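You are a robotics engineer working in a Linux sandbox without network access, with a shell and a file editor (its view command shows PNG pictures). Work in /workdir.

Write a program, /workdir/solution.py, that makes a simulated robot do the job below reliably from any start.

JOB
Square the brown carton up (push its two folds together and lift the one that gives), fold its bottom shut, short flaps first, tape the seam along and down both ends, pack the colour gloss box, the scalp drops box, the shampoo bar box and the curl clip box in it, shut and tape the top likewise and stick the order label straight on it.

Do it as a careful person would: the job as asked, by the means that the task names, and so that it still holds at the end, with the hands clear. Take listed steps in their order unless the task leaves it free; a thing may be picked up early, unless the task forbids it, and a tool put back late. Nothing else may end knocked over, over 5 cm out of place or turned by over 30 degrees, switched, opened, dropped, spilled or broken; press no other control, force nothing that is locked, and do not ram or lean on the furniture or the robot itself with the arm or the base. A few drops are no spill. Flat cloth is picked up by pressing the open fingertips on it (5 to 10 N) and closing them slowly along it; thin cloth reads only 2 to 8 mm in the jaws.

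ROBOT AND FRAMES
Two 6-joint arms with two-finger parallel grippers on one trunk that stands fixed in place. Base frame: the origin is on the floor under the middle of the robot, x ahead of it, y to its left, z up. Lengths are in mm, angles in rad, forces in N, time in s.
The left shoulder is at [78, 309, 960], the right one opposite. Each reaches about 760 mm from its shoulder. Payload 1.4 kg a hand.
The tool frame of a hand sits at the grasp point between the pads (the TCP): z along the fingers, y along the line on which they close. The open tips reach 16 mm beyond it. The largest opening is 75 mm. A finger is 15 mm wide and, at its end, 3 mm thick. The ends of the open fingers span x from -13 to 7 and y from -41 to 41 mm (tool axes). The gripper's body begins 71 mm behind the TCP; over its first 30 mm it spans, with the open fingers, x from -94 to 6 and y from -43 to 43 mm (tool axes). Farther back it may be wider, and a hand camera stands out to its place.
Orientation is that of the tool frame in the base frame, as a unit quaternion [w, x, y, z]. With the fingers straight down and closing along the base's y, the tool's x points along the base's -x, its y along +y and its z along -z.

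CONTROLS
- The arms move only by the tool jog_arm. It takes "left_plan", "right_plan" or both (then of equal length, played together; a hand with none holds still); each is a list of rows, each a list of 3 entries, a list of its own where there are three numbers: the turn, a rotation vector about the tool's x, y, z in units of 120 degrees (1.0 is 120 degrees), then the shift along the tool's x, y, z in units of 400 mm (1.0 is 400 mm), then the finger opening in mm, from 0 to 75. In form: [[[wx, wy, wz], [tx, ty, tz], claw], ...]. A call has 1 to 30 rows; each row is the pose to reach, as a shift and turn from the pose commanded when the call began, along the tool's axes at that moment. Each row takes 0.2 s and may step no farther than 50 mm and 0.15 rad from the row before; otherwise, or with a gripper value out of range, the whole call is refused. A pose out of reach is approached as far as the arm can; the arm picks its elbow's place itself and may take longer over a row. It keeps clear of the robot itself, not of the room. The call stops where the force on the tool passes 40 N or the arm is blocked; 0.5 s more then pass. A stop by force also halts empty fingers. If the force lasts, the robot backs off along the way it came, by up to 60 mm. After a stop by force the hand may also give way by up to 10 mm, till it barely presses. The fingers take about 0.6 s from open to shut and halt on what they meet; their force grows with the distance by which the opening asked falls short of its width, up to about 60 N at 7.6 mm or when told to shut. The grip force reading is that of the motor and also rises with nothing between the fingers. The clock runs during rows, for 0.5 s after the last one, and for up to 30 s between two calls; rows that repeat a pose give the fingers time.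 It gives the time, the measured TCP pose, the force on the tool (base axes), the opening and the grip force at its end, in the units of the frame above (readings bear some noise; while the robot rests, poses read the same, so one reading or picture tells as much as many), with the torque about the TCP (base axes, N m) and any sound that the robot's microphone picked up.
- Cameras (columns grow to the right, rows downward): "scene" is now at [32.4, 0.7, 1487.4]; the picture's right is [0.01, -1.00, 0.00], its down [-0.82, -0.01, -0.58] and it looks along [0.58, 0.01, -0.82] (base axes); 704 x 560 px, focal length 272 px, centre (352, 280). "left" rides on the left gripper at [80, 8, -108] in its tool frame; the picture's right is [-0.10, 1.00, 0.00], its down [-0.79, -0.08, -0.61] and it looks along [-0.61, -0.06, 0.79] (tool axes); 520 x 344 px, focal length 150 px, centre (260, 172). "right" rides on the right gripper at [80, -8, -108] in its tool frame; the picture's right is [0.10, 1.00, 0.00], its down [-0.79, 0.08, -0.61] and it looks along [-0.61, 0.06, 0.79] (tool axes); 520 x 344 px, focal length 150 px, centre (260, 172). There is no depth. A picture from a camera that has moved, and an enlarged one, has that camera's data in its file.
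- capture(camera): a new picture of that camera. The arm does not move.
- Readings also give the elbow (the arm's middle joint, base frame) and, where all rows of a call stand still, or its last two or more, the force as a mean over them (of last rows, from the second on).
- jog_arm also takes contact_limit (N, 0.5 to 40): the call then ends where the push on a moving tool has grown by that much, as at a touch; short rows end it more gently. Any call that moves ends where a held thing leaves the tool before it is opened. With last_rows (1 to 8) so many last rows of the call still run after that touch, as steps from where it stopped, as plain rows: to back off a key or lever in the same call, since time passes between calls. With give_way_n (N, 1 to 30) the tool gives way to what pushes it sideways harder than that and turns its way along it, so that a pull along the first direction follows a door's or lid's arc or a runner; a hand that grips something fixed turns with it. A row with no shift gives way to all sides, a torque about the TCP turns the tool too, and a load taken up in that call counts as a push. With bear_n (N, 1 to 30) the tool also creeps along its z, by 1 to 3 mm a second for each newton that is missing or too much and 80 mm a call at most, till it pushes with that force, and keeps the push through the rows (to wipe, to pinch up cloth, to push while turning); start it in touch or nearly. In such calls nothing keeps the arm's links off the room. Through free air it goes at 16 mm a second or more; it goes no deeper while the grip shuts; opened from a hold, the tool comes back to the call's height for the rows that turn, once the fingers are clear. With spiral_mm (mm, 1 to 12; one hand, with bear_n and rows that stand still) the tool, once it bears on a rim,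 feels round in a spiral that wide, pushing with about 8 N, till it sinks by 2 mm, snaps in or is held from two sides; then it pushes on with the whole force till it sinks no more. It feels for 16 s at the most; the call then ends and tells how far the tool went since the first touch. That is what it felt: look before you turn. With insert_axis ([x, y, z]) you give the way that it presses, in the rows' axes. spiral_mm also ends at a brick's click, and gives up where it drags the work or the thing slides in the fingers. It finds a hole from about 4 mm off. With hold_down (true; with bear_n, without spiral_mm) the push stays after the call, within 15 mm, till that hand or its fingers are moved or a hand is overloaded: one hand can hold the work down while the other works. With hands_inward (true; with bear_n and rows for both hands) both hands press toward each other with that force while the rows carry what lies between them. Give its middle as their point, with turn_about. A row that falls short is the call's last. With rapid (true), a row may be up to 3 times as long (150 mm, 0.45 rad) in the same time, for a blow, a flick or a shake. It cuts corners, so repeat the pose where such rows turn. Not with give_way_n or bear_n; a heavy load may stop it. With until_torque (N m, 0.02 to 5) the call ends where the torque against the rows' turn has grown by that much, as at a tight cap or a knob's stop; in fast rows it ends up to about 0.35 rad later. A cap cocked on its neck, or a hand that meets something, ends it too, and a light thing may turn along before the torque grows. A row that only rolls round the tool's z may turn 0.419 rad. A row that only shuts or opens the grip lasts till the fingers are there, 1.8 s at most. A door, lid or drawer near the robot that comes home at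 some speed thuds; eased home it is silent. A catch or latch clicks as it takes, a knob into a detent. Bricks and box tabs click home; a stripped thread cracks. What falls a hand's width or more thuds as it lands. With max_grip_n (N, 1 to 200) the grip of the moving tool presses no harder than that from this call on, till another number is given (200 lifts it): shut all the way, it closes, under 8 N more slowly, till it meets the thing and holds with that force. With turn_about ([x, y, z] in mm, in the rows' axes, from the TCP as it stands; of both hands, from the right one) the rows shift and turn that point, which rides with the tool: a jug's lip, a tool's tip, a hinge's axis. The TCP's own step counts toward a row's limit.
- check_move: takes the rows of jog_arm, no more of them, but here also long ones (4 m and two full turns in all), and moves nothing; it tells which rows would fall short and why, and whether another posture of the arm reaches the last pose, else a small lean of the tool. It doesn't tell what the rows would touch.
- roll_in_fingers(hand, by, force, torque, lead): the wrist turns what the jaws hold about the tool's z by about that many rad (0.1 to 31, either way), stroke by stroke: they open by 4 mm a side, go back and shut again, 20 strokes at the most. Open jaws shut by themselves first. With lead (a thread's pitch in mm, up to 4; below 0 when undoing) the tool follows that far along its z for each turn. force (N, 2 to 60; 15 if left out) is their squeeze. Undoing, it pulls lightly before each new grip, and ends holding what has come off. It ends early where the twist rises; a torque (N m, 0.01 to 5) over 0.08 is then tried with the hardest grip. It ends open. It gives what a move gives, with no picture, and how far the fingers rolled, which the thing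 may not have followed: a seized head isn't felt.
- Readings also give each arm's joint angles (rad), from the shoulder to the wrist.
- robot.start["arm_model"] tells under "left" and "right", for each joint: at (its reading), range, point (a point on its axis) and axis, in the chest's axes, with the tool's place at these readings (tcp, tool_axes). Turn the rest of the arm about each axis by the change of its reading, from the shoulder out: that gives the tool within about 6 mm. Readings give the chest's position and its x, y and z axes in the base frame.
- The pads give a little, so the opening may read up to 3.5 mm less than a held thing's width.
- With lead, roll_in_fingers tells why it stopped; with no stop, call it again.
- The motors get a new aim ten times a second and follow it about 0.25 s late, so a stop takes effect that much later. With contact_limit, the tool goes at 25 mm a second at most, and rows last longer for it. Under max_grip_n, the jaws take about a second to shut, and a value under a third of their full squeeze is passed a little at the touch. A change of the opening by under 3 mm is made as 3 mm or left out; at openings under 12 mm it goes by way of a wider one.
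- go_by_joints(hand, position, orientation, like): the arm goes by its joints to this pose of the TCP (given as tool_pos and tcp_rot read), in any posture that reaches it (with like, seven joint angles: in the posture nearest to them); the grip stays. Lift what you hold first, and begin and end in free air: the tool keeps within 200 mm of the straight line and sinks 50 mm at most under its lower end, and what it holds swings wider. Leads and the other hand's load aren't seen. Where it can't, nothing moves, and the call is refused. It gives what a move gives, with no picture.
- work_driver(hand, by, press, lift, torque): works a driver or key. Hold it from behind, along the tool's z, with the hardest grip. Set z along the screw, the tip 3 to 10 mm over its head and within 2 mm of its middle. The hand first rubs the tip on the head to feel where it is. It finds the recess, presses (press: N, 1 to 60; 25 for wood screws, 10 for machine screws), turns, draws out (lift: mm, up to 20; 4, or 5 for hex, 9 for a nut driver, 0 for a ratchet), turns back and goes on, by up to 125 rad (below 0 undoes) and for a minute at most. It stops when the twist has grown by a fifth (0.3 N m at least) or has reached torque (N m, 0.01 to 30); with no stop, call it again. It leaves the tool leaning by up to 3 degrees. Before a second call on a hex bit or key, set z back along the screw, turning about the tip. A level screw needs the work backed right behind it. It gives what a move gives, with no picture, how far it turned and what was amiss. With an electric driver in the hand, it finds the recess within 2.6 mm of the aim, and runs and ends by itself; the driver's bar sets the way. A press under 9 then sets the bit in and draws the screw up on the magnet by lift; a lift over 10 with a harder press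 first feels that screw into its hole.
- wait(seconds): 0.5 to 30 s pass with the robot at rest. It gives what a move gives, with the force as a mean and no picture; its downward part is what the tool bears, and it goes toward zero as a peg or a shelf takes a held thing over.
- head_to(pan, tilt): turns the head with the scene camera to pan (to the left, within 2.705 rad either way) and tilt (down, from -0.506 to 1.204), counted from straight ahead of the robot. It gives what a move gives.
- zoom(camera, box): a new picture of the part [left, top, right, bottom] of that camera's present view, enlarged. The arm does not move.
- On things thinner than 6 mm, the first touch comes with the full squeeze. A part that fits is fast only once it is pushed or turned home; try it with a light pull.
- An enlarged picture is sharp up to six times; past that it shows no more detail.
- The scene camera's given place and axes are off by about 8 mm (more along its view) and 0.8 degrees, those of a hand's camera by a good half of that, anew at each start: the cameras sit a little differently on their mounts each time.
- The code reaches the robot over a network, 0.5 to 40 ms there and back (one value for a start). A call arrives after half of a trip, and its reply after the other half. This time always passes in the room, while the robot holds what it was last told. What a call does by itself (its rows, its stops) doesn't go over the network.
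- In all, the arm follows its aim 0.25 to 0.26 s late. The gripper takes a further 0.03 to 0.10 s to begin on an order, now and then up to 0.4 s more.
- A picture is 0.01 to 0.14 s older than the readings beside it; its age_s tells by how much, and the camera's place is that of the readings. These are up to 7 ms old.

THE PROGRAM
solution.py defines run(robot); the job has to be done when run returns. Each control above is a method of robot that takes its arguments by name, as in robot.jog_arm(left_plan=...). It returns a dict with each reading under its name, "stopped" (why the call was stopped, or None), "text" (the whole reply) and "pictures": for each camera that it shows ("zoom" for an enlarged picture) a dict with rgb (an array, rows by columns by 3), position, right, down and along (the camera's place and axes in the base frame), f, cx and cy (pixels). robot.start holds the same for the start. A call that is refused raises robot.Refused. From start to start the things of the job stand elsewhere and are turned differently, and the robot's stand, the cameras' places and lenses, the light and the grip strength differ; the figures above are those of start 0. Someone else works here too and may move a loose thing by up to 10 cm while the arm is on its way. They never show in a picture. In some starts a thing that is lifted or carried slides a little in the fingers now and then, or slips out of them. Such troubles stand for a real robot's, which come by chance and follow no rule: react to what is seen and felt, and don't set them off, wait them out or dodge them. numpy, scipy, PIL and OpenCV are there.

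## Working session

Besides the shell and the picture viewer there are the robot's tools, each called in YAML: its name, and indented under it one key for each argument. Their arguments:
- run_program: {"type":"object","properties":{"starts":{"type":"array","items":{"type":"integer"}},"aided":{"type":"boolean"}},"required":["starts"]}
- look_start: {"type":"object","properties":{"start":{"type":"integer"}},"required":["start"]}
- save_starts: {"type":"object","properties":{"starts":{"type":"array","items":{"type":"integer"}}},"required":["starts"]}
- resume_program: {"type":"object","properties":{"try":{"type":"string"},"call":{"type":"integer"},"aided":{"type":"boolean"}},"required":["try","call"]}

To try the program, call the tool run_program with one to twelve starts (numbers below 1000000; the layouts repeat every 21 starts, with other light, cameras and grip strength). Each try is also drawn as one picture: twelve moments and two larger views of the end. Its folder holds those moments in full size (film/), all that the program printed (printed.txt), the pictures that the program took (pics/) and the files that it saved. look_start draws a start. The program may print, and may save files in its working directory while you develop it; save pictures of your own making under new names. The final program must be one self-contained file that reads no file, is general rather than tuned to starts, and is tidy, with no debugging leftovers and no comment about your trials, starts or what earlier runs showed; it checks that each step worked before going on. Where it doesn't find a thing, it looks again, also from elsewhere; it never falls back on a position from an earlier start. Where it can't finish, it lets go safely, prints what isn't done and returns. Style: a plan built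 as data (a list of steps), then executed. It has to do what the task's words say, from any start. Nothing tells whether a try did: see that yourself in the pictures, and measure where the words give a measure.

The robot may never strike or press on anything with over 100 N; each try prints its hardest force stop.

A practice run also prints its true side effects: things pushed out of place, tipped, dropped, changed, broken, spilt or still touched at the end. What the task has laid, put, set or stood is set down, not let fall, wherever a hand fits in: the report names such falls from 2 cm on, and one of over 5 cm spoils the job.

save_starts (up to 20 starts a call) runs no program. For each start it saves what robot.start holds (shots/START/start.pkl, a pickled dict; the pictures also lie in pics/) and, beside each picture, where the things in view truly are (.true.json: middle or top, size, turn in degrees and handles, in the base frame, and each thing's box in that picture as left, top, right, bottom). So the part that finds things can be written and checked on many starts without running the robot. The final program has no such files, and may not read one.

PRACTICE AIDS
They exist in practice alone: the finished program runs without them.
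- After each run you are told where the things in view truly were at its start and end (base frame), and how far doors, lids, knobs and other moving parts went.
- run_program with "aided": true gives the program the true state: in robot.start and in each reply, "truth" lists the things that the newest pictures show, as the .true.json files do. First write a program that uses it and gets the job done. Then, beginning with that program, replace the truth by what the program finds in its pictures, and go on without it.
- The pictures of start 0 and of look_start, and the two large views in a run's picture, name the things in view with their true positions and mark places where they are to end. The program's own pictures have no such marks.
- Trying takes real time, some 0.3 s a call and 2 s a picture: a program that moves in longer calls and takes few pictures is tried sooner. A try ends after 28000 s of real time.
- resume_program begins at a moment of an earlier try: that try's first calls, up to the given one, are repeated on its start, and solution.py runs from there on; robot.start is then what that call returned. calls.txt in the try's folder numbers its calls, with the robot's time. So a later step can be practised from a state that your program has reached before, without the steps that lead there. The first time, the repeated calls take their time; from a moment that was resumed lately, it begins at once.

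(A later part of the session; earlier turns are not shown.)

```bash
cd /workdir; cat src/70_carton.py
```

```text
# ---------------------------------------------------------------- squaring and turning the carton

WORK_YAW = 105.0
# The right fingertip's way: its angle and radius about the lower layer's right crease, the hand's tilt, its push and its height.
ARC = [(0, 142, 25, 2, -6), (6, 141, 25, 3), (13, 141, 32, 3), (21, 141, 45, 3),
       (30, 135, None, 3), (42, 125, None, 3), (60, 120, None, 1), (80, 120, None, 1), (100, 120, None, 1)]


class Squaring:
    """The hands' places for squaring a flat carton: the left one pins the ledge by which the lower layer's flap
    stands out, and so holds the left fold, while the right one pushes the right fold toward it and lifts it."""

    def __init__(self, flat):
        self.along = along = unit(level(flat.along))
        self.away = away = np.cross(along, EZ)
        left_fold, self.hinge = (level(crease) + TABLE * EZ for crease in flat.creases()[:2])
        self.ledge = left_fold - 115 * along - (HEIGHT / 2 + FLAP) * away
        self.pin = frame(0.75 * away - 0.4 * along - EZ, y=away)
        self.slant = frame(0.3 * away + 0.7 * along - 0.7 * EZ, x=-away)

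    def pinning(self, depth, height, force=ZERO):
        return tip_at(self.ledge + depth * self.away + height * EZ, self.pin, force=force)

    def pushing(self, angle, radius, tilt=None, push=0.0, height=0.0):
        R = self.slant if tilt is None else frame(sin(tilt) * self.along - cos(tilt) * EZ, x=-self.away)
        point = self.hinge + radius * (sin(angle) * EZ - cos(angle) * self.along) + height * EZ
        return tip_at(point, R, force=push * (self.along + EZ / 3))


def squaring_eases(job, flat):
    plan, around, loose = Squaring(flat), job.solids("carton"), job.solids("carton", "table")
    yield (plan.ledge[0] - job.top()[0, 0]) / 20
    yield from job.body.eases("right", [(way, around) for way in (plan.pushing(0, 166, 25), plan.pushing(21, 141, 45), plan.pushing(137, 110))])
    yield from job.body.eases("left", [(plan.pinning(-8, 4), around)])
    yield from (clearance(flat.sheared(angle).solids(), loose) / 10 for angle in (2, 135))


def lay_ready(job):
    """Slide the flat carton to where it can be squared and bent past square without touching anything."""
    for _ in range(4):
        start = measure(job)
        if least(squaring_eases(job, start)) > 0.55:
            return
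        options = [(norm(shift[:2]) / 400 + abs(yaw - start.yaw) / 200, start.placed(*start.centre[:2] + shift, yaw))
                   for shift in grid((-60, 121, 10), (-90, 121, 10)) for yaw in range(75, 111, 5)]
        goal, ease = best_of(options, lambda flat: squaring_eases(job, flat))
        log('lay', place_of(start), '->', place_of(goal), round(ease, 2))
        if ease < least(squaring_eases(job, start)) + 0.15:
            break
        course = [start.placed(*place_of(start) + f * (place_of(goal) - place_of(start))) for f in np.linspace(0, 1, 5)]
        drag(job, "carton", {hand: [there.shell.at(115 * side, 3, 0) for there in course] for hand, side in SIDE.items()}, 6)
        job.carton = goal
    feasible((None, least(squaring_eases(job, measure(job)))), "square the carton")


def pin_ledge(job, plan, height):
    """Feel for the table, go at this height above it up to the upper layer's edge and press down; gives how high the fingertip then rests."""
    body = job.body
    for _ in range(3):
        body.move(plan.pinning(-8, 15), step=8, exact=2)
        body.move(plan.pinning(-8, 0, -2 * EZ), step=2, hold=2, tag='table')
        if norm(level(body.left.p - body.left.goal.p)) < 7:
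            break
    table = body.left.tip[2] - TABLE
    for depth in (-8, -3, 1, 5, 8):
        body.move(plan.pinning(depth, table + height), exact=3)
    body.move(plan.pinning(8, table + 3, 2 * plan.away - 12 * EZ), hold=2, tag='press')
    return body.left.tip[2] - TABLE - table


def opens(job, flat):
    """Whether the carton that was so flat has begun to open; it may instead have stayed as it was, or been tilted as a whole."""
    picture = clear_picture(job, flat.solids(), 600, ())
    shapes = [(flat.sheared(angle), rot(flat.along, -tilt)) for angle, tilt in ((22, 0), (20, 3), (2, 0), (2, 20))]
    fits = [fit_carton(job, shape.put(shape.centre, R @ shape.axes), picture, (), 6) for shape, R in shapes]
    log('  opens', [(round(carton.angle), round(score, 2)) for carton, score in fits]); see(job, snap=False)
    return max(fits, key=lambda pair: pair[1])[0].angle > 12


def lift_fold(job, plan, first):
    """Push the right fold toward the pinned one and lift it, from this point of its arc on; whether it gives."""
    body = job.body
    if first == 0:
        body.move(right=plan.pushing(0, 166, 25, height=15), step=8, exact=1)
        body.move(right=plan.pushing(0, 166, 25, height=-6), step=3, hold=2)
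    body.move(right=plan.pushing(*ARC[first]), step=4, hold=2, tag='touch')
    if first == 0 and (body.right.goal.p - body.right.p) @ plan.along < 3:
        return False
    if first < 3:
        body.move(right=[plan.pushing(*point) for point in ARC[first + 1:4]], step=3, turn=2, hold=1, tag='lift')
        if not opens(job, job.carton):
            body.move(right=[plan.pushing(*point) for point in ARC[2:0:-1]], step=6)
            return False
    body.move(right=[plan.pushing(*point) for point in ARC[max(first, 4):]], step=8, turn=3)
    return True


def square_up(job):
    """Open the carton and bend it past square, so that its creases spring back to square. The ledge is narrow, and may take some tries."""
    body, height = job.body, 6.0
    for _ in range(6):
        if measure(job, *(job.carton.sheared(angle) for angle in (2, 20, 40, 60, 80, 95)), shear=8).angle < 12:
            lay_ready(job)
        start = job.carton
        if start.angle > 80:
            return
        plan = Squaring(start)
        first = max((k for k, point in enumerate(ARC) if point[0] < start.angle - 12), default=0)
        angle, _, tilt = ARC[first][:3]
        ready = plan.pushing(angle, 166 + 14 * (first > 0), tilt, height=35 * (first < 2))
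        job.travel(left=plan.pinning(-12, 35), right=ready)
        rest = pin_ledge(job, plan, height)
        if 1.5 < rest < 7.5 and lift_fold(job, plan, first):
            body.move(right=[plan.pushing(120, 112), plan.pushing(137, 110)], step=8, hold=2, tag='over')
            job.carton, ready = start.sheared(88), plan.pushing(60, 150)
            body.wait(7)
            body.move(right=[plan.pushing(angle, 110) for angle in (120, 100, 80, 60)], step=12)
        else:
            log('MISS', round(rest, 1), height)
            height += 0.8 * np.sign(4 - rest)
        body.move([plan.pinning(8, 18), plan.pinning(-35, 30)], ready, step=10)
    raise Failed("the carton does not open")


def on_flap(flap, hold, grip, off=0):
    """The jaws on a flap, or drawn so far off it: so far along it, slanted so much in its plane, and with the camera to this side."""
    shift, slant, side = hold
    along, normal, out = flap.axes.T
    return Way(flap.at(shift, 0, 10 + off), frame(sin(slant) * along - cos(slant) * out, y=side * normal), grip, ZERO, ZERO)


def raising(start, x, y, yaw):
    """The poses through which the lying carton turns up over its far edge, or the standing one slides, to stand at this place."""
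    axis, twist, lying, course = unit(level(start.along)), wrap(yaw - start.yaw, 180), start.axes[2, 2] > -0.9, []
    for angle, share, lift in ((0, 0, 0), (15, 0.1, 14), (30, 0.4, 24), (55, 0.8, 30), (78, 1, 26), (90, 1, 16), (90, 1, -3)):
        there = start.put(start.centre[:2] + share * (vec(x, y) - start.centre[:2]), rot(EZ, share * twist) @ rot(axis, lying * angle) @ start.axes)
        course.append(replace(there, centre=there.centre + lift * EZ))
    return [start.folded(["back"], BOTTOM, -15) if lying else start] + course[1:]


def skewed(carton):
    return [carton.put(carton.centre, angle=angle) for angle in (54, 66, 78, 102)]


def stand_up(job):
    """Take the carton by a flap, which leaves it square, and stand it on the flaps of its top at the work spot."""
    body, start, key = job.body, measure(job, *skewed(job.carton), shear=3), ("back", BOTTOM)
    if start.axes[2, 2] < -0.9 and norm(start.centre[:2] - job.work_spot) < 65 and abs(wrap(start.yaw - WORK_YAW, 180)) < 20:
        return
    around, loose = job.solids("carton"), job.solids("carton", "table")
    gripped, options = raising(start, *job.work_spot, WORK_YAW)[0].flap(*key), []
    for dx, dy, yaw in product((0, 20, 40), (0, -20, 20, -40, 40), (WORK_YAW, 95)):
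        course = raising(start, *job.work_spot + (dx, dy), yaw)
        room = min(clearance(there.solids(), loose) for there in course[2:]) / 12
        among = [(there.flap(*key), around + [s for s in there.solids() if norm(s.centre - there.flap(*key).centre) > 1]) for there in course]
        options += [((dx + abs(dy)) / 200 + (WORK_YAW - yaw) / 100 + (abs(shift) + abs(slant)) / 500, (hand, (shift, slant, side), course, room, among))
                    for hand, shift, slant, side in product(SIDE, (0, -25, 25, -50, 50), range(-60, 61, 10), (1, -1))]

    def nearing(hold, off):
        return replace(on_flap(start.flap(*key), hold, 50, off), R=on_flap(gripped, hold, 0).R)

    def checks(option):
        hand, hold, _, room, among = option
        yield room
        yield gaps(body.arms[hand].spheres_at(on_flap(among[-1][0], hold, 4))[16:], [among[-1][0]]).min() / 8
        yield from body.eases(hand, [(on_flap(flap, hold, 4), solids) for flap, solids in among[1:-1]])
        yield from body.eases(hand, [(on_flap(among[-1][0], hold, 50, off), among[-1][1]) for off in (0, 52)])
        yield from body.eases(hand, [(nearing(hold, off), among[0][1]) for off in (0, 52)])

    found = best_of(options, checks)
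    hand, hold, course, _, _ = feasible(found, "stand the carton up")
    log('hold', hand, hold, place_of(course[-1]), round(found[1], 2))
    arm = body.arms[hand]
    job.travel(exact=1, **{hand: nearing(hold, 52)})
    body.move(**{hand: nearing(hold, 0)}, step=15, exact=1)
    body.move(**{hand: on_flap(gripped, hold, 0.0)}, hold=9, max_grip_n=25, tag='clamped')
    if not 1 < arm.width < 8:
        raise Failed("the flap is not in the fingers")
    body.move(**{hand: [on_flap(there.flap(*key), hold, 0.0) for there in course[1:-1]]}, step=14, turn=5, tag='led')
    body.move(**{hand: on_flap(course[-1].flap(*key), hold, 0.0)}, step=8, turn=4, exact=1, tag='set')
    body.move(**{hand: Way(grip=50.0)}, hold=2, max_grip_n=200)
    body.move(**{hand: arm.goal.moved(55 * EZ)}, step=15)
    job.carton = course[-1].put(course[-1].centre)
    if measure(job, start, *skewed(job.carton), shear=3).axes[2, 2] > -0.9:
        raise Failed("the carton has fallen back")


def pinch_spots(carton, axis, point):
    """Spots on the two walls across this axis of the carton, in line with this point, for the hand on either side:
    each one's place and the way into its wall, in the carton's axes."""
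    side, spots = np.sign(carton.axes[1, axis]), {}
    for hand in SIDE:
        wall = max(map(carton.wall, WALLS), key=lambda wall: -side * SIDE[hand] * wall.axes[:, 1] @ carton.axes[:, axis])
        inward = wall.axes[:, 1]
        spots[hand] = (point - ((point - wall.centre) @ inward + BOARD / 2) * inward - carton.centre) @ carton.axes, inward @ carton.axes
    return spots


@dataclass
class Lead:
    """The carton's way through some poses, led by a fingertip on each of two spots that push so hard and weigh on it so much."""
    course: list
    spots: dict
    force: float
    weighs: tuple = (0.0,)

    def touch(self, hand, R, k, push):
        there, (place, way) = self.course[k], self.spots[hand]
        tip = touching(there.shell.at(*place), there.axes @ way, R, push)
        return replace(tip, force=tip.force - self.weighs[min(k, len(self.weighs) - 1)] * EZ) if push > 0 else tip

    def plan(self, job):
        """The tool axes for each hand, and the ease."""
        last, around = len(self.course) - 1, job.solids("carton")
        room = min(clearance(there.solids(), job.solids("carton", "table")) for there in self.course[last // 2:]) / 10
        if room < 0:
            return None, room
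        marks = [(0, -25), (last, -25)] + [(k, 0) for k in {0, last // 3, 2 * last // 3, last}]
        among = [around + self.course[k].solids() for k, _ in marks]
        options = {h: [R for R in downward(72) if min(R[:, 2] @ there.axes @ way for there in self.course) > 0.25] for h, (_, way) in self.spots.items()}
        R, ease = job.aim(lambda h, axes: [(self.touch(h, axes, *mark), solids) for mark, solids in zip(marks, among)], options)
        return R, min(ease, room)

    def run(self, job):
        body, last, R = job.body, len(self.course) - 1, feasible(self.plan(job), "lead the carton")

        def both(stations, push):
            return {h: [self.touch(h, R[h], k, push) for k in stations] for h in SIDE}

        job.travel(**{h: self.touch(h, R[h], 0, -25) for h in SIDE})
        body.move(**both([0], -7), exact=2, tag='near')
        body.move(**both([0], self.force), step=4, hold=1)
        for k in range(1, last + 1, 3):
            body.move(**both(range(k, min(k + 3, last + 1)), self.force), step=10, hold=1)
        body.move(**both([last], 0), step=4)
        body.move(**both([last], -25), step=8)
        job.carton = self.course[-1]


def shoving(start, xy, twist, axis, lift):
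    course = [start.placed(*start.centre[:2] + f * (xy - start.centre[:2]), start.yaw + f * twist)
              for f in np.linspace(0, 1, 4 + int(abs(twist) / 12))]
    course[1:-1] = [replace(there, centre=there.centre + lift * EZ) for there in course[1:-1]]
    return Lead(course, pinch_spots(start, axis, start.centre + 22 * EZ), 4 + len(start.goods) / 4)


def bring(job, xy, yaw, slack=20):
    """Slide and turn the carton to this place, a stroke at a time, each by a pair of walls that face the hands.

    Where it stands well over the table's edge, on which it could catch, it is lifted a little.
    """
    for _ in range(8):
        start = job.carton
        turn = (yaw - start.yaw + 100) % 360 - 100
        if abs(turn) < slack / 3 and norm(xy - start.centre[:2]) < slack:
            return
        options, lift = [], 9 * (job.on_table(start.solids()) < -35)
        for axis in (0, 1):
            line = azimuth(start.axes[:, axis]) % 180
            if abs(start.axes[2, axis]) < 0.1 and 25 < line < 155:
                twists = {float(np.clip(turn, min(limit - line, 0), max(180 - limit - line, 0))) for limit in (32, 42, 52, 62)}
                options += [(abs(turn - twist) / 100 + abs(line + twist / 2 - 90) / 1000, shoving(start, xy, twist, axis, lift))
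                            for twist in twists if abs(twist) > 10 or twist == turn]
        feasible(best_of(options, lambda lead: [lead.plan(job)[1]], 0.6), "turn the carton").run(job)
        measure(job, shear=1)
    raise Failed("the carton does not get to its place")


def seam_way(carton):
    """Along the carton, toward the robot's left."""
    return unit(level(carton.along)) * np.sign(carton.along[1])


def nearest_yaw(carton, yaw):
    return carton.yaw + wrap(yaw - carton.yaw, 180)


def tipping(start):
    """The carton tips away from the robot onto its next face, held by its end walls near their upper far corner."""
    axis = seam_way(start)
    away = np.cross(axis, EZ)

    def extent(carton):
        spread = np.vstack([solid.corners() for solid in carton.solids()])
        return (spread @ away).max(), spread[spread[:, 2] < TABLE + 1.5] @ away

    far, course = extent(start)[0], []
    for angle in (0, 6, 14, 24, 34, 45, 57, 70, 82, 90):
        there = start.put(start.centre[:2], rot(axis, angle) @ start.axes)
        out, feet = extent(there)
        shift = min(far - (feet.max() if angle < 90 else feet.min()), far + 100 - out)
        course.append(replace(there, centre=there.centre + shift * away))
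    corner = max(start.wall("left").corners(), key=lambda point: point @ (away + EZ))
    return Lead(course, pinch_spots(start, 0, corner - 16 * (away + EZ)), 5, (0, 1.5, 1.5, 1.5, 1, 0.5))


def turn_upright(job):
    """Tip the carton over twice, each time from a place with room behind it."""
    for _ in range(4):
        start = measure(job)
        if start.axes[2, 2] > 0.9:
            return
        near = job.top()[0, 0] + 62
        places = [start.placed(x, job.work_spot[1] + dy, nearest_yaw(start, yaw)) for x, dy, yaw in product((max(near, 370), near), (0, -40, 40, -80), (90, 100))]
        options = [(0.1 + 0.01 * k, there) for k, there in enumerate(places)] + [(0, start)]
        there = feasible(best_of(options, lambda there: [tipping(there).plan(job)[1]], 0.6), "tip the carton over")
        bring(job, there.centre[:2], there.yaw, 15)
        before = job.carton
        tipping(before).run(job)
        measure(job, before)
    raise Failed("the carton does not tip over")
```

```bash
cd /workdir; cat src/72_flaps.py; cat src/80_plan.py
```

```text
# ---------------------------------------------------------------- folding flaps

FACING = dict(zip(WALLS, WALLS[2:] + WALLS[:2]))
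SPRINGS_BACK_TO = 0.6


@dataclass
class Touch:
    """Fingertips on the outer face of a flap at some angle, so far from its crease and from its middle; a radius under 0 is on the wall.

    They push so hard, dipping by so much from square to the face, and brace so hard along the crease; a push under 0 is a gap of so many mm.
    A firm touch presses the flap on the goods and is not to move it. A padded one is made with one pad of the open jaws,
    which does not slip as the fingers' sides do. A hooked one reaches over the flap and draws it by its edge.
    A diving one leans the hand outward until it has to go down into the carton.
    """
    key: tuple
    angle: float
    push: float
    radius: float
    aside: float = 0.0
    firm: bool = False
    dip: float = 0.0
    brace: float = 0.0
    manner: str = "plain"

    def on(self, carton, R, **changes):
        touch, (hinge, on, inward) = replace(self, **changes), carton.hinge(*self.key)
        crease, central = carton.wall(self.key[0]).axes[:, 0], unit(level(carton.centre - hinge))
        square, way = (cos(angle) * across - sin(angle) * on for angle, across in ((touch.angle, inward), (touch.angle + self.dip, central)))
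        point = carton.on_flap(*self.key, touch.angle, self.radius) + self.aside * crease
        force = (touch.push * way + self.brace * crease) * (touch.push > 0)
        if self.manner == "diving":
            R = rot(np.cross(inward, on), np.interp(touch.angle, (100, 132), (16, 0))) @ R
        tip = touching(point, square, R, touch.push).tip
        if self.manner == "padded":
            grip = 38 + 1.6 * max(-touch.push, 0)
            return tip_at(tip + (grip / 2 + 3) * np.sign(R[:, 1] @ inward) * R[:, 1], R, grip, force)
        return tip_at(tip, R, 0.0, force)

    def stances(self, carton):
        """The tool axes with which it may be made."""
        inward, scale = carton.hinge(*self.key)[2], 1 if self.key[0] in SHORT else (1.25, 1.75)
        pointing = [np.tan(np.radians(lean)) * inward + np.tan(np.radians(tilt)) * np.cross(inward, EZ) - EZ
                    for lean, tilt in np.multiply(grid((8, 33, 4), (-24, 25, 6)), scale)]
        return {"plain": downward(60),
                "hooked": [R for R in downward(60) if R[:, 2] @ inward < -0.2],
                "padded": [frame(z, y=side * inward) for z in pointing for side in (1, -1)],
                "diving": [frame(z, x=side * (inward - EZ / 5)) for z in pointing for side in (1, -1)]}[self.manner]


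def bending(carton, key, angles, aside=0.0, manner=None):
    """The touches that bend a flap on from where it rests through these angles, or till it lies on the goods.

    A long flap is pushed somewhat downward from the start, or the carton would tip over; the near one by a pad, the far one by its edge.
    """
    rest, limit, dip = carton.flaps[key], free_swing(carton, key), 24 * (key[0] in LONG)
    manner = manner or ("padded" if carton.hinge(*key)[2][0] > 0 else "hooked")
    return [Touch(key, max(angle, rest), 4 * np.clip((angle - rest) / 14, 0, 1), 52 + 4 * (manner == "padded"), aside, dip=np.clip(34 - angle, 0, dip), manner=manner)
            if angle <= limit else Touch(key, limit, 10, 52, firm=True, manner=manner) for angle in angles]


def propping(touches):
    """The touches on the facing wall that take up the level push of these."""
    return [Touch((FACING[touch.key[0]], touch.key[1]), 0, max(touch.push * cos(touch.angle), 0.5), -12) for touch in touches]


def holding(carton, short, long, angles, nearer, force):
    """Both hands' touches where one first presses a short flap down on the goods, out of the way of the long flap that the other then bends.

    That one pushes so much nearer to it than the middle, or the carton would turn about the pressing finger.
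    """
    pressed, turned_down = carton.wall(short[0]).axes, carton.wall(long[0]).axes
    touches = bending(carton, long, angles, -nearer * np.sign(pressed[:, 1] @ turned_down[:, 0]))
    swing, side = free_swing(carton, short), np.sign(turned_down[:, 1] @ pressed[:, 0])
    presses = [Touch(short, angle, push, 45, 30 * side, True, min(98 - angle, 0))
               for angle, push in zip(np.linspace(SPRINGS_BACK_TO * swing - 6, swing + 6, 6), (0, 1, 3, 4, 8, force))]
    braces = [replace(presses[-1], brace=-1.2 * side * touch.push * cos(touch.angle)) for touch in touches]
    return [replace(touches[0], push=-7)] * len(presses) + touches, presses + braces


def stages(first, last):
    return [*np.arange(first, last, 9), last, last]


def free_swing(carton, key):
    """How far a flap can be bent before it meets the goods, up to as far as it needs."""
    goods = [carton.shell.bears(box) for box in carton.goods.values()]
    return next((angle - 2 for angle in range(92, 149, 2) if goods and clearance([carton.folded(key[:1], key[1], angle).flap(*key)], goods) < 0), 148)


def bent(carton, touches, k, share=1.0):
    """The carton with the flaps as both hands' touches have them at this stage."""
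    angles = {course[k].key: course[k].angle for course in touches.values() if course[k].radius > 0}
    return replace(carton, flaps={**carton.flaps, **{key: max(share * angle, carton.flaps[key]) for key, angle in angles.items()}})


def plan_folding(job, touches):
    """The tool axes with which the hands go through these touches; and the ease."""
    carton, last = job.carton, len(touches["left"]) - 1
    marks = [(0, -22)] + [(k, 0) for k in (last // 3, last // 2, 2 * last // 3, last - 2)]
    among = [job.solids("carton") + bent(carton, touches, k).solids() for k, _ in marks]
    options = {h: course[0].stances(carton) for h, course in touches.items()}
    return job.aim(lambda h, axes: [(touches[h][k].on(carton, axes, push=push), solids) for (k, push), solids in zip(marks, among)], options)


def work_through(job, touches, R):
    """Lead the hands from stage to stage, and give the last one reached.

    What a crease takes is not known, and a finger that went on without its flap would slide down it: so at each stage they push harder till it follows.
    Pads that have taken hold draw the carton square, so that the short flaps pass between the long walls.
    """
    body, effort, lag = job.body, 1.0, 0.0
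    for k in range(1, len(touches["left"])):
        stage = {h: course[k] for h, course in touches.items()}
        working = [h for h, touch in stage.items() if touch.push > 0 and not touch.firm]
        for _ in range(10):
            ways = {h: touch.on(job.carton, R[h], push=touch.push * (effort if h in working else 1)) for h, touch in stage.items()}
            try:
                body.move(**ways, step=5, hold=1)
            except Crowded:
                effort *= 0.8
                break
            lag = sum((ways[h].p - body.arms[h].p) @ ways[h].force for h in working) / max([norm(ways[h].force) for h in working], default=1)
            log(f'  trace {k} f={effort:.1f} lag={lag:.0f}', *[f"{h[0]} a={stage[h].angle:.0f} e={(body.arms[h].p - ways[h].p).round()}" for h in SIDE])
            effort = float(np.clip(effort + lag / 25, 0.5, 3.5))
            if lag < 6:
                break
        if lag > 12 or max(arm.miss()[0] for arm in body.arms.values()) > 36:
            break
        if all(touch.manner == "padded" and touch.push > 2 for touch in stage.values()):
            job.carton = job.carton.squarer(5)
    return k


def fold(job, pairs):
    """Go through the easiest of these pairs of touches, each with its cost, whose pushes balance, and hold on till the creases have set;
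    whether they got to the end."""
    body = job.body
    choices = [(cost, dict(zip(SIDE, order))) for cost, pair in pairs for order in (pair, pair[::-1])]
    choices = [(cost, touches) for cost, touches in choices if np.subtract(*(touches[h][0].on(job.carton, DOWN).p[1] for h in SIDE)) > -90]
    touches = feasible(best_of(choices, lambda touches: [plan_folding(job, touches)[1]]), "fold the flaps")
    R = plan_folding(job, touches)[0]
    log('fold', {h: (course[-1].key, course[-1].aside) for h, course in touches.items()})

    def at(k, push, share=1.0):
        return {h: course[k].on(job.carton, R[h], angle=share * course[k].angle, push=push) for h, course in touches.items()}

    job.travel(exact=1, **at(0, -22))
    planned = job.carton
    if norm(glimpse(job, shear=1).centre - planned.centre) > 15 or abs(wrap(job.carton.yaw - planned.yaw)) > 6:
        raise Failed("the carton has moved")
    body.move(**at(0, -7), exact=2, tag='near')
    last = work_through(job, touches, R)
    body.wait(5)
    job.carton = bent(job.carton, touches, last, SPRINGS_BACK_TO)
    for push, share in ((0, 0.83), (0, 0.66), (0, 0.5), (-16, 0.45)):
        body.move(**at(last, push, share), step=10)
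    return last > len(touches["left"]) - 3


def flap_angles(job, names, end, *guesses):
    """Measure these flaps, which may also stand at any of these angles; the head cannot tell a short flap's angle finely."""
    job.park()
    carton = job.carton
    shapes = [replace(carton, flaps={**carton.flaps, **{(name, end): angle for name, angle in zip(names, angles) if angle is not None}})
              for angles in product((None, *guesses), repeat=len(names))]
    carton = measure(job, *shapes[1:], flaps=[(name, end) for name in LONG], shear=2)
    return [carton.flaps[name, end] for name in names]


def fold_short(job, end):
    """A flap springs back by two fifths, so the short ones are bent well past shut: else the long ones would catch on their corners.

    The open tube would fold up between two fingers that slip, so its flaps are begun with the pads.
    """
    if end == BOTTOM:
        stand_up(job)
    else:
        bring(job, job.work_spot, nearest_yaw(measure(job), WORK_YAW), 30)
    for manner, last in (("padded", 72), ("diving", 148))[end == TOP:]:
        rest = min(job.carton.flaps[name, end] for name in SHORT)
        if rest < last / 2 or manner == "diving":
            through = fold(job, [(0, [bending(job.carton, (name, end), stages(rest, last), manner=manner) for name in SHORT])])
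            if min(flap_angles(job, SHORT, end, 0)) < 35 or not through:
                raise Failed("the short flaps do not stay down")


def fold_long(job, end):
    """One after the other, while the other hand props the facing wall, or holds down a short flap till a long one keeps it down."""
    risen = [name for name in SHORT if free_swing(job.carton, (name, end)) < 135]
    for tries, force in enumerate((20, 25, 25, 25, 25)):
        courses = {(name, end): stages(angle, 87) for name, angle in zip(LONG, flap_angles(job, LONG, end, 10)) if angle < 42}
        if not courses:
            return
        if tries == len(courses) == 2:
            fold_short(job, end)
        bring(job, job.work_spot, nearest_yaw(job.carton, WORK_YAW), 36)
        if risen and len(courses) == 2:
            fold(job, [((50 - nearer) / 80, holding(job.carton, (risen[0], end), *course, nearer, force)) for course in courses.items() for nearer in (50, 35, 20)])
        else:
            fold(job, [(0, (touches, propping(touches))) for touches in (bending(job.carton, *course) for course in courses.items())])
        job.carton = job.carton.folded(risen, end, 86)
    raise Failed("the long flaps do not fold")


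def on_seam(carton, along, above=0.0, aside=0.0):
    """A point on the upper end of the standing carton, so far from its middle toward the robot's left and away from it."""
    d = seam_way(carton)
    return carton.centre + along * d + aside * np.cross(d, EZ) + ((HEIGHT + BOARD) / 2 + above) * EZ


def hold_shut(job, end, beside, force=14):
    """Press the long flaps down with the left hand's fingers astride the seam, and keep them so, clear of the right hand at this waypoint."""
    body, carton = job.body, job.carton
    shut = carton.folded(WALLS, end, 90)
    among = job.solids("carton") + shut.solids()

    def at(R, above, grip, share=0.0):
        return tip_at(on_seam(carton, 76, above), R, grip, -share * force * EZ)

    R = feasible(job.aim(lambda h, axes: [(at(axes, above, 44), among) if h == "left" else (beside, TRUNK) for above in (0, 30, 60)],
                         {"left": astride(np.cross(seam_way(carton), EZ)), "right": [beside.R]}), "hold the flaps")["left"]
    job.travel(exact=1, left=at(R, 64, 70))
    body.move(left=[at(R, 36, 70), at(R, 22, 58, 0.5), at(R, 10, 46, 0.8), at(R, 1, 40, 1)], step=6, hold=2, tag='shut')
    job.carton = shut
    untaped = not any((name, end) in job.taped for name in SHORT)
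    flaps = glimpse(job, *(shut.folded([name], end, 50) for name in LONG if untaped), shear=1).flaps
    if body.left.tip[2] - on_seam(carton, 76)[2] > 12 or min(flaps[name, end] for name in LONG) < 90:
        raise Failed("the long flaps do not shut")




# ---------------------------------------------------------------- the plan

ATTEMPTS = 4


@dataclass
class Step:
    what: str
    do: callable
    args: tuple = ()


PLAN = [Step("look the table over", survey),
        Step("make room for the carton", make_room),
        Step("square the carton up", square_up),
        Step("fold the bottom's short flaps", fold_short, (BOTTOM,)),
        Step("fold the bottom's long flaps", fold_long, (BOTTOM,)),
        Step("tape the bottom over one end", tape, (BOTTOM,)),
        Step("tape the bottom over the other end", tape, (BOTTOM,)),
        Step("turn the carton upright", turn_upright),
        *(Step(f"pack the {name}", pack, (name,)) for name in BOXES),
        Step("fold the top's short flaps", fold_short, (TOP,)),
        Step("fold the top's long flaps", fold_long, (TOP,)),
        Step("tape the top over one end", tape, (TOP,)),
        Step("tape the top over the other end", tape, (TOP,)),
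        Step("lay the label on the carton", lay_label),
        Step("press the label down", press_label),
        Step("put the tape gun back", return_gun)]


def let_go(job, for_good):
    """After a mishap: stop pushing, let go of what should not be held, put back what is, and take the hands away.

    The label, which would stick wherever it is put, stays in the hand while there is another try.
    """
    body = job.body
    for hand in SIDE:
        body.halt(hand)
    if job.slipped():
        note_fall(job)
    body.move(**{h: Way(grip=min(arm.width + 30, OPEN) if job.idle(h) and not arm.goal.grip and arm.width > 1 else None) for h, arm in body.arms.items()},
              hold=3)
    for hand in SIDE:
        with suppress(Crowded):
            body.back_off(hand, job.solids())
    with suppress(Failed):
        job.park(*filter(job.idle, SIDE))
    if job.held and (job.held.name != LABEL or for_good):
        put_back(job)
    job.park(*filter(job.idle, SIDE))


def attempt(job, step):
    """Whether the step was done; after a mishap it is begun again from a new look."""
    for k in range(1, ATTEMPTS + 1):
        try:
            step.do(job, *step.args)
            return True
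        except (Failed, job.body.robot.Refused) as mishap:
            print(f"{step.what}: {mishap}")
            log('MISHAP', step.what, mishap, '#', job.body.robot.n)
        for _ in range(3):
            with suppress(Failed, job.body.robot.Refused):
                let_go(job, k == ATTEMPTS)
                break
        else:
            break
    return False


def run(robot):
    job = Job(robot)
    for k, step in enumerate(PLAN):
        if not attempt(job, step):
            print("Not done: " + "; ".join(left.what for left in PLAN[k:]) + ".")
            return
    print("The carton is packed, taped and labelled.")
```

```bash
cd /workdir; cat src/60_job.py; cat src/30_things.py
```

```text
# ---------------------------------------------------------------- the job

PARKED = {hand: Way(vec(170, 560 * side, 1000), rot(EZ, 60 * side) @ DOWN) for hand, side in SIDE.items()}
ABOVE_THE_TABLE = standing(620, -100, TABLE, 0, (700, 760, HEIGHT + 2 * FLAP))


@dataclass
class Held:
    """A thing in a hand: how and from where it was taken, and how it sits in the tool's axes."""
    name: str
    hand: str
    hold: "Hold"
    origin: Solid
    seat: Solid

    def at(self, thing, force=ZERO):
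        """The waypoint that brings it to this place."""
        R = thing.axes @ self.seat.axes.T
        return Way(thing.centre - R @ self.seat.centre, R, 0.0, force, ZERO)


class Job:
    """What is known of the table, and the means to look and to move."""

    def __init__(self, robot):
        self.body = Body(robot)
        self.eyes = Eyes(self.body)
        self.things = {}
        self.carton = FLAT
        self.held = self.work_spot = self.packing_spot = self.lane = self.gun_home = self.stroked = None
        self.taped = set()

    def solids(self, *without):
        solids = TRUNK + [thing.bears(part) for name, thing in self.things.items() if name not in without for part in kind_for(name, thing).bulk]
        return solids + ([] if "carton" in without else self.carton.solids())

    def screens(self, name):
        """What may stand between a camera and this thing."""
        goods = [self.carton.shell.bears(box) for box in self.carton.goods.values()]
        return self.solids(name, "table", *((GUN, "label feeder") if name == LABEL else ()))[len(TRUNK):] + goods

    def top(self, margin=0):
        """The table's top: from where to where it reaches in x and in y."""
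        corners = self.things["table"].corners()[:, :2]
        return np.column_stack([np.sort(corners, 0)[3] + margin, np.sort(corners, 0)[4] - margin])

    def on_table(self, solids):
        """How far within the table's rim these solids lie."""
        points, (low, high) = np.vstack([solid.corners()[:, :2] for solid in solids]), self.top().T
        return min((points - low).min(), (high - points).min())

    def slipped(self):
        return self.held is not None and self.body.arms[self.held.hand].width < min(self.held.hold.width - 1, 3)

    def idle(self, hand):
        return not self.body.arms[hand].goal.force.any() and not (self.held and self.held.hand == hand)

    def travel(self, exact=0, shun=(), **goals):
        """Through free air; a hand that has nothing to do gets out of the way."""
        away = {h: PARKED[h] for h, arm in self.body.arms.items() if self.idle(h) and norm(arm.goal.p - PARKED[h].p) > 1}
        self.body.travel([*self.solids(), *shun], exact, **{**away, **goals})

    def park(self, *hands):
        self.body.travel(self.solids(), **{hand: PARKED[hand] for hand in hands or SIDE})

    def aim(self, stations, options):
        """For each hand, those of its optional tool axes with which it takes its stations most easily, apart from the other hand; and the ease.

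        stations(hand, axes) gives the waypoints, each among its solids.
        """
        ranked = {}
        for hand, choices in options.items():
            eases = [(least(self.body.eases(hand, stations(hand, R))), R) for R in choices]
            ranked[hand] = [(ease, R, [self.body.arms[hand].spheres_at(way)[6:] for way, _ in stations(hand, R)])
                            for ease, R in sorted(eases, key=lambda pair: pair[1][2, 2] / 20 - pair[0])[:60]]

        def checks(choice):
            yield from (ease for ease, _, _ in choice)
            for one, other in combinations(choice, 2):
                yield from (np.interp(apart(a, b), (-25, 12, 50), (-1, 0.5, 1)) for a, b in zip(one[2], other[2]))

        choice, ease = best_of([(sum(1 + R[2, 2] for _, R, _ in choice) / 40, choice) for choice in product(*ranked.values())], checks)
        log("aim", round(ease, 2), [(h[0], round(e, 2), R[:, 2].round(2).tolist(), R[:, 0].round(2).tolist()) for h, (e, R, _) in zip(ranked, choice or ())])
        return {hand: R for hand, (_, R, _) in zip(ranked, choice or ())}, ease


def least(eases):
    """The least of some eases, 1 at most; one under 0 is bad enough."""
    low = 1.0
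    for ease in eases:
        low = min(low, ease)
        if low < 0:
            break
    return low


def feasible(found, what):
    """What a search found, if it can be done at all."""
    option, ease = found
    if ease < 0.05:
        raise Failed(f"no way to {what}")
    return option


@lru_cache(maxsize=None)
def downward(most):
    """Tool axes that lean by up to so much from straight down, to all sides and at every roll."""
    leans = [(0, 0)] + [(lean, side) for lean in range(12, most + 1, 12) for side in np.linspace(0, 360, 6 + lean // 4, endpoint=False)]
    return [rot(heading(side + 90), -lean) @ rot(EZ, roll) @ DOWN for lean, side in leans for roll in range(0, 360, 30)]


def astride(across, leans=range(-60, 61, 5)):
    """Tool axes that close along this level line, at any lean."""
    return [frame(rot(across, lean) @ -EZ, y=side * across) for lean in leans for side in (1, -1)]


def view(job, hand, target, toward, distance, span, shun=()):
    """A picture of the target from a hand's camera, looking past its fingers and what they hold in about this direction."""
    arm, other, solids = job.body.arms[hand], job.body.arms[OTHER[hand]], [*job.solids(), *shun]
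    (eye, axes), other = job.eyes.mounts[hand], other.spheres_at(other.goal)
    own = np.vstack([hand_spheres(hand, round(arm.goal.grip))[:-3], arm.load.spheres])
    ranges = np.linalg.norm(own[:, :3] - eye, axis=1)
    rays = [rot(EY, up) @ rot(axes[:, 1], aside) @ axes[:, 2] for up, aside in product((0, 15, 30), (-45, -30, 0, 30, 45))]
    rays = [ray for ray in rays if (np.arccos((own[:, :3] - eye) @ ray / ranges) - np.arcsin(np.minimum(own[:, 3] / ranges, 1))).min() > 0.12]
    straight = frame(toward, x=vec(0.3, 0.2, 0.9))
    options = []
    for lean, ray, roll in product((0, 20, 40), rays, range(0, 360, 30)):
        for side in range(0, 360, 45 if lean else 360):
            R = straight @ rot(heading(side), lean) @ rot(EZ, roll) @ frame(ray, y=EY).T
            way = Way(target - R @ (eye + distance * ray), R, arm.goal.grip)
            options.append((lean / 100 + norm(arm.solve(way) - arm.q) / 8, way))

    def checks(way):
        yield from job.body.eases(hand, [(way, solids)])
        yield min(gaps(arm.spheres_at(way), solids).min() / 25, apart(arm.spheres_at(way), other) / 60)

    job.travel(shun=shun, **{hand: feasible(best_of(options, checks), "get a good view")})
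    return job.eyes.look(hand, target, span)


def clear_picture(job, solids, span, movable=tuple(SIDE)):
    """A picture of these solids from the head, with an arm parked first if it hides much of them and is free to go."""
    points = np.vstack([solid.outline()[:, :3] for solid in solids])
    whole, arms = job.eyes.placed(job.eyes.whole["scene"]), job.body.arms
    column, row = np.clip(whole.pixels(points), 0, whole.size - 1).astype(int).T
    hiding = [hand for hand in movable if whole.covered(arms[hand].spheres(arms[hand].q, arms[hand].width))[row, column].mean() > 0.12]
    if hiding:
        job.park(*hiding)
    return job.eyes.look("scene", points.mean(0), span)


def glances(job, solids, span, movable=tuple(SIDE)):
    """Pictures in which a thing should show, each with how far from its last place to seek it there:
    one close up from the head, and if the arms are free a wide one and one from each hand, high over all that may stand on the table."""
    yield clear_picture(job, solids, span, movable), 120
    if len(movable) == 2:
        middle = np.mean([solid.centre for solid in solids], 0)
        job.park()
        yield job.eyes.look("scene", middle, span + 500), 330
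        for hand in SIDE:
            with suppress(Failed):
                yield view(job, hand, middle, unit(level(middle - shoulder_of(hand))) - 1.2 * EZ, 450, 1000, [ABOVE_THE_TABLE]), 330


def find(job, name):
    thing = job.things[name]
    kind, place, others = kind_for(name, thing), place_of(thing), job.screens(name)
    for picture, reach in glances(job, kind.parts(place), 320 + max(kind.size)):
        found = kind.confirm(place, [picture], others)
        if found is None:
            found = kind.seek(round_about(place, reach), [picture], others)
        if found is not None:
            job.things[name] = kind.at(*found)
            return job.things[name]
    raise Failed(f"the {name} is not to be seen")


def seen_from(job, hand, name, thing):
    """The exact place of a thing that should lie here, as the hand over it sees it; None if it is not there."""
    kind = replace(kind_for(name, thing), foot=thing.centre[2] - thing.size[2] / 2)
    found = kind.confirm(np.r_[place_of(thing), 0], [job.eyes.look(hand, thing.centre, 2.2 * max(thing.size))], job.screens(name))
    return None if found is None else kind.at(*found)


def scan_flap(job, carton, picture, key):
    """The carton with this flap at the angle at which its free edges lie best on the picture's; those that show on its crease tell nothing."""
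    others = [solid for solid in carton.solids() if norm(solid.centre - carton.flap(*key).centre) > 1] + job.screens("carton")
    across = unit(np.cross(carton.wall(key[0]).axes[:, 0], carton.hinge(*key)[0] - picture.p))

    def support(angle):
        flaps = [carton.folded(key[:1], key[1], angle).flap(*key)]
        tracing = Tracing(picture, flaps, others, None, 12)
        free = ramp(np.abs((tracing.points(flaps) - picture.p) @ across), 5, 10)
        return free @ (tracing.scores(np.zeros(len(free))) - 0.4) - abs(angle - carton.flaps[key]) / 12

    return carton.folded(key[:1], key[1], max(range(-20, 93, 2), key=support))


def fit_carton(job, known, picture, flaps, shear):
    """The carton as the picture shows it near this guess, and how well it fits."""
    def fitted(guess, doubt):
        def carton(v):
            return guess.placed(*v[:3], angle=v[3], flaps={**guess.flaps, **dict(zip(flaps, v[4:]))})

        values = np.r_[place_of(guess), guess.angle, [guess.flaps[key] for key in flaps]]
        found, score = fit(lambda v: carton(v).solids(), values, (5, 5, 3, shear, *[doubt] * len(flaps)), [picture], job.screens("carton"), reaches=(14, 6, 3))
        return carton(found), score

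    carton, score = fitted(known, 0)
    for key in 2 * list(flaps):
        carton = scan_flap(job, carton, picture, key)
    return fitted(carton, 3) if flaps else (carton, score)


def measure(job, *guesses, flaps=(), shear=0.0, movable=tuple(SIDE)):
    """Look at the carton and note how it stands: as known, or as one of these guesses. These flaps may have moved, and its squareness by about shear.

    The farther a fit is from what is known, the better it has to be; one that reaches into the leaflet is none.
    """
    for picture, reach in glances(job, job.carton.solids(), 600, movable):
        maps, twists = edge_maps(picture), range(-reach // 4, reach // 4 + 1, 4)
        fits = [fit_carton(job, job.carton, picture, flaps, shear)]
        for guess in (job.carton, *guesses):
            shift = sweep(picture, maps, guess.solids(), job.screens("carton"), guess.centre, reach, twists)
            carton, score = fit_carton(job, guess.placed(*place_of(guess) + shift), picture, flaps, shear)
            fits.append((carton, score - norm(shift[:2]) / 4000 - 0.02 * (guess is not job.carton)))
        fits = [(carton, score) for carton, score in fits if score > 0.39 and clearance(carton.solids(), [job.things["leaflet"]]) > -25]
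        if fits:
            job.carton = max(fits, key=lambda pair: pair[1])[0]
            return job.carton
    raise Failed("the carton is not as it should be")


def glimpse(job, *guesses, shear):
    """Measure the carton if enough of it shows between the hands at work."""
    with suppress(Failed):
        measure(job, *guesses, shear=shear, movable=())
    return job.carton


# ---------------------------------------------------------------- the things of the job

TABLE = 740.0
LENGTH, WIDTH, HEIGHT, BOARD, FLAP = 220.0, 150.0, 96.0, 3.5, 76.0
WALLS = ("front", "right", "back", "left")
LONG, SHORT = WALLS[::2], WALLS[1::2]
BOTTOM, TOP = -1, 1
BOXES = {"colour gloss box": (36, 125, 36), "scalp drops box": (36, 100, 36), "shampoo bar box": (50, 70, 30), "curl clip box": (45, 65, 25)}
LABEL = "order label"
TRUNK = [standing(0, 0, 0, 0, (100, 100, 1550)), standing(10, 0, 832, 0, (304, 864, 29))]


@dataclass
class Carton:
    """Its axes run along the front wall from right to left, from front to back, and from bottom to top.

    The angle between its walls is 2 when it is flat; a flap's angle is 0 in line with its wall and 90 when shut.
    """
    centre: np.ndarray
    axes: np.ndarray
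    angle: float = 90.0
    flaps: dict = field(default_factory=lambda: dict.fromkeys(product(WALLS, (BOTTOM, TOP)), 0.0))
    goods: dict = field(default_factory=dict)

    @property
    def shell(self):
        return Solid(self.centre, self.axes, vec(LENGTH, WIDTH, HEIGHT))

    @property
    def along(self):
        return self.axes[:, 0]

    @property
    def yaw(self):
        return azimuth(self.along)

    def creases(self):
        """The middles of the four creases between the walls, from the front wall's left end round."""
        long, short = LENGTH * self.along, WIDTH * (sin(self.angle) * self.axes[:, 1] - cos(self.angle) * self.along)
        return [self.centre + (i * long + j * short) / 2 for i, j in ((1, -1), (-1, -1), (-1, 1), (1, 1))]

    def wall(self, name):
        """A wall, with its x along it, its y inward and its z toward the top."""
        k = WALLS.index(name)
        a, b = (self.creases() * 2)[k:k + 2]
        axes = frame(self.axes[:, 2], x=a - b)
        return Solid((a + b) / 2 - axes[:, 1] * BOARD / 2, axes, vec(norm(a - b), BOARD, HEIGHT - (0, 8)[k % 2]))

    def hinge(self, name, end):
        """The middle of a flap's crease, the way its wall runs on from there, and the way inward."""
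        wall = self.wall(name)
        return wall.at(0, 0, end * wall.size[2] / 2), end * wall.axes[:, 2], wall.axes[:, 1]

    def on_flap(self, name, end, angle, radius, off=0.0):
        """A point so far from a flap's crease and so far off its outer face, with the flap at this angle."""
        point, on, inward = self.hinge(name, end)
        return point + radius * (cos(angle) * on + sin(angle) * inward) + (BOARD / 2 + off) * (sin(angle) * on - cos(angle) * inward)

    def flap(self, name, end):
        wall, point = self.wall(name), self.hinge(name, end)[0]
        middle = self.on_flap(name, end, self.flaps[name, end], FLAP / 2, -BOARD / 2)
        return Solid(middle, frame(middle - point, x=wall.axes[:, 0]), vec(wall.size[0] - 4, BOARD, FLAP))

    def solids(self):
        return [self.wall(name) for name in WALLS] + [self.flap(*key) for key in self.flaps]

    def holds(self, thing):
        return self.axes[2, 2] > 0.9 and bool((np.abs(self.shell.local(thing).centre[:2]) < self.shell.size[:2] / 2).all())

    def floor(self):
        return min(solid.corners()[:, 2].min() for solid in self.solids())

    def put(self, xy, axes=None, **changes):
        """The same carton at rest on the table somewhere else."""
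        there = replace(self, centre=vec(xy[0], xy[1], 0), axes=self.axes if axes is None else axes, **changes)
        return replace(there, centre=there.centre + (TABLE - there.floor()) * EZ)

    def placed(self, x, y, yaw, **changes):
        return self.put((x, y), rot(EZ, yaw - self.yaw) @ self.axes, **changes)

    def folded(self, names, end, angle):
        return replace(self, flaps={**self.flaps, **{(name, end): angle for name in names}})

    def sheared(self, angle):
        """At another angle, with the front wall where it is."""
        there = replace(self, angle=angle)
        return replace(there, centre=self.centre + self.creases()[0] - there.creases()[0])

    def squarer(self, most):
        """Standing, nearer to square by up to so much, with its end walls moved sideways."""
        gain = np.clip(90 - self.angle, -most, most)
        return self.placed(*self.centre[:2], self.yaw + gain * np.sign(self.axes[2, 2]), angle=self.angle + gain)


# The tape gun, in its own axes: from the handle to the roller, toward the blade's side, and up as it lies.
GUN, GUN_WEIGHT, GUN_MASS_CENTRE = "tape gun", 4.5, vec(18, -2, -2)
HANDLE, ROLL, ROLLER = vec(-50, -17.5, -4), vec(36, 10, -2), vec(141.5, -49.5, -2)
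GUN_SPHERES = np.array([(u, -17.5, -2, 18) for u in range(-140, -30, 22)] + [(*(ROLL + 30 * heading(a)), 33) for a in range(0, 360, 60)]
                       + [(141.5, -49.5, n, 13) for n in (-16, 0, 16)] + [(100, -30, -18, 18), (122, -35, -14, 17), (122, -32, 12, 15)])
```

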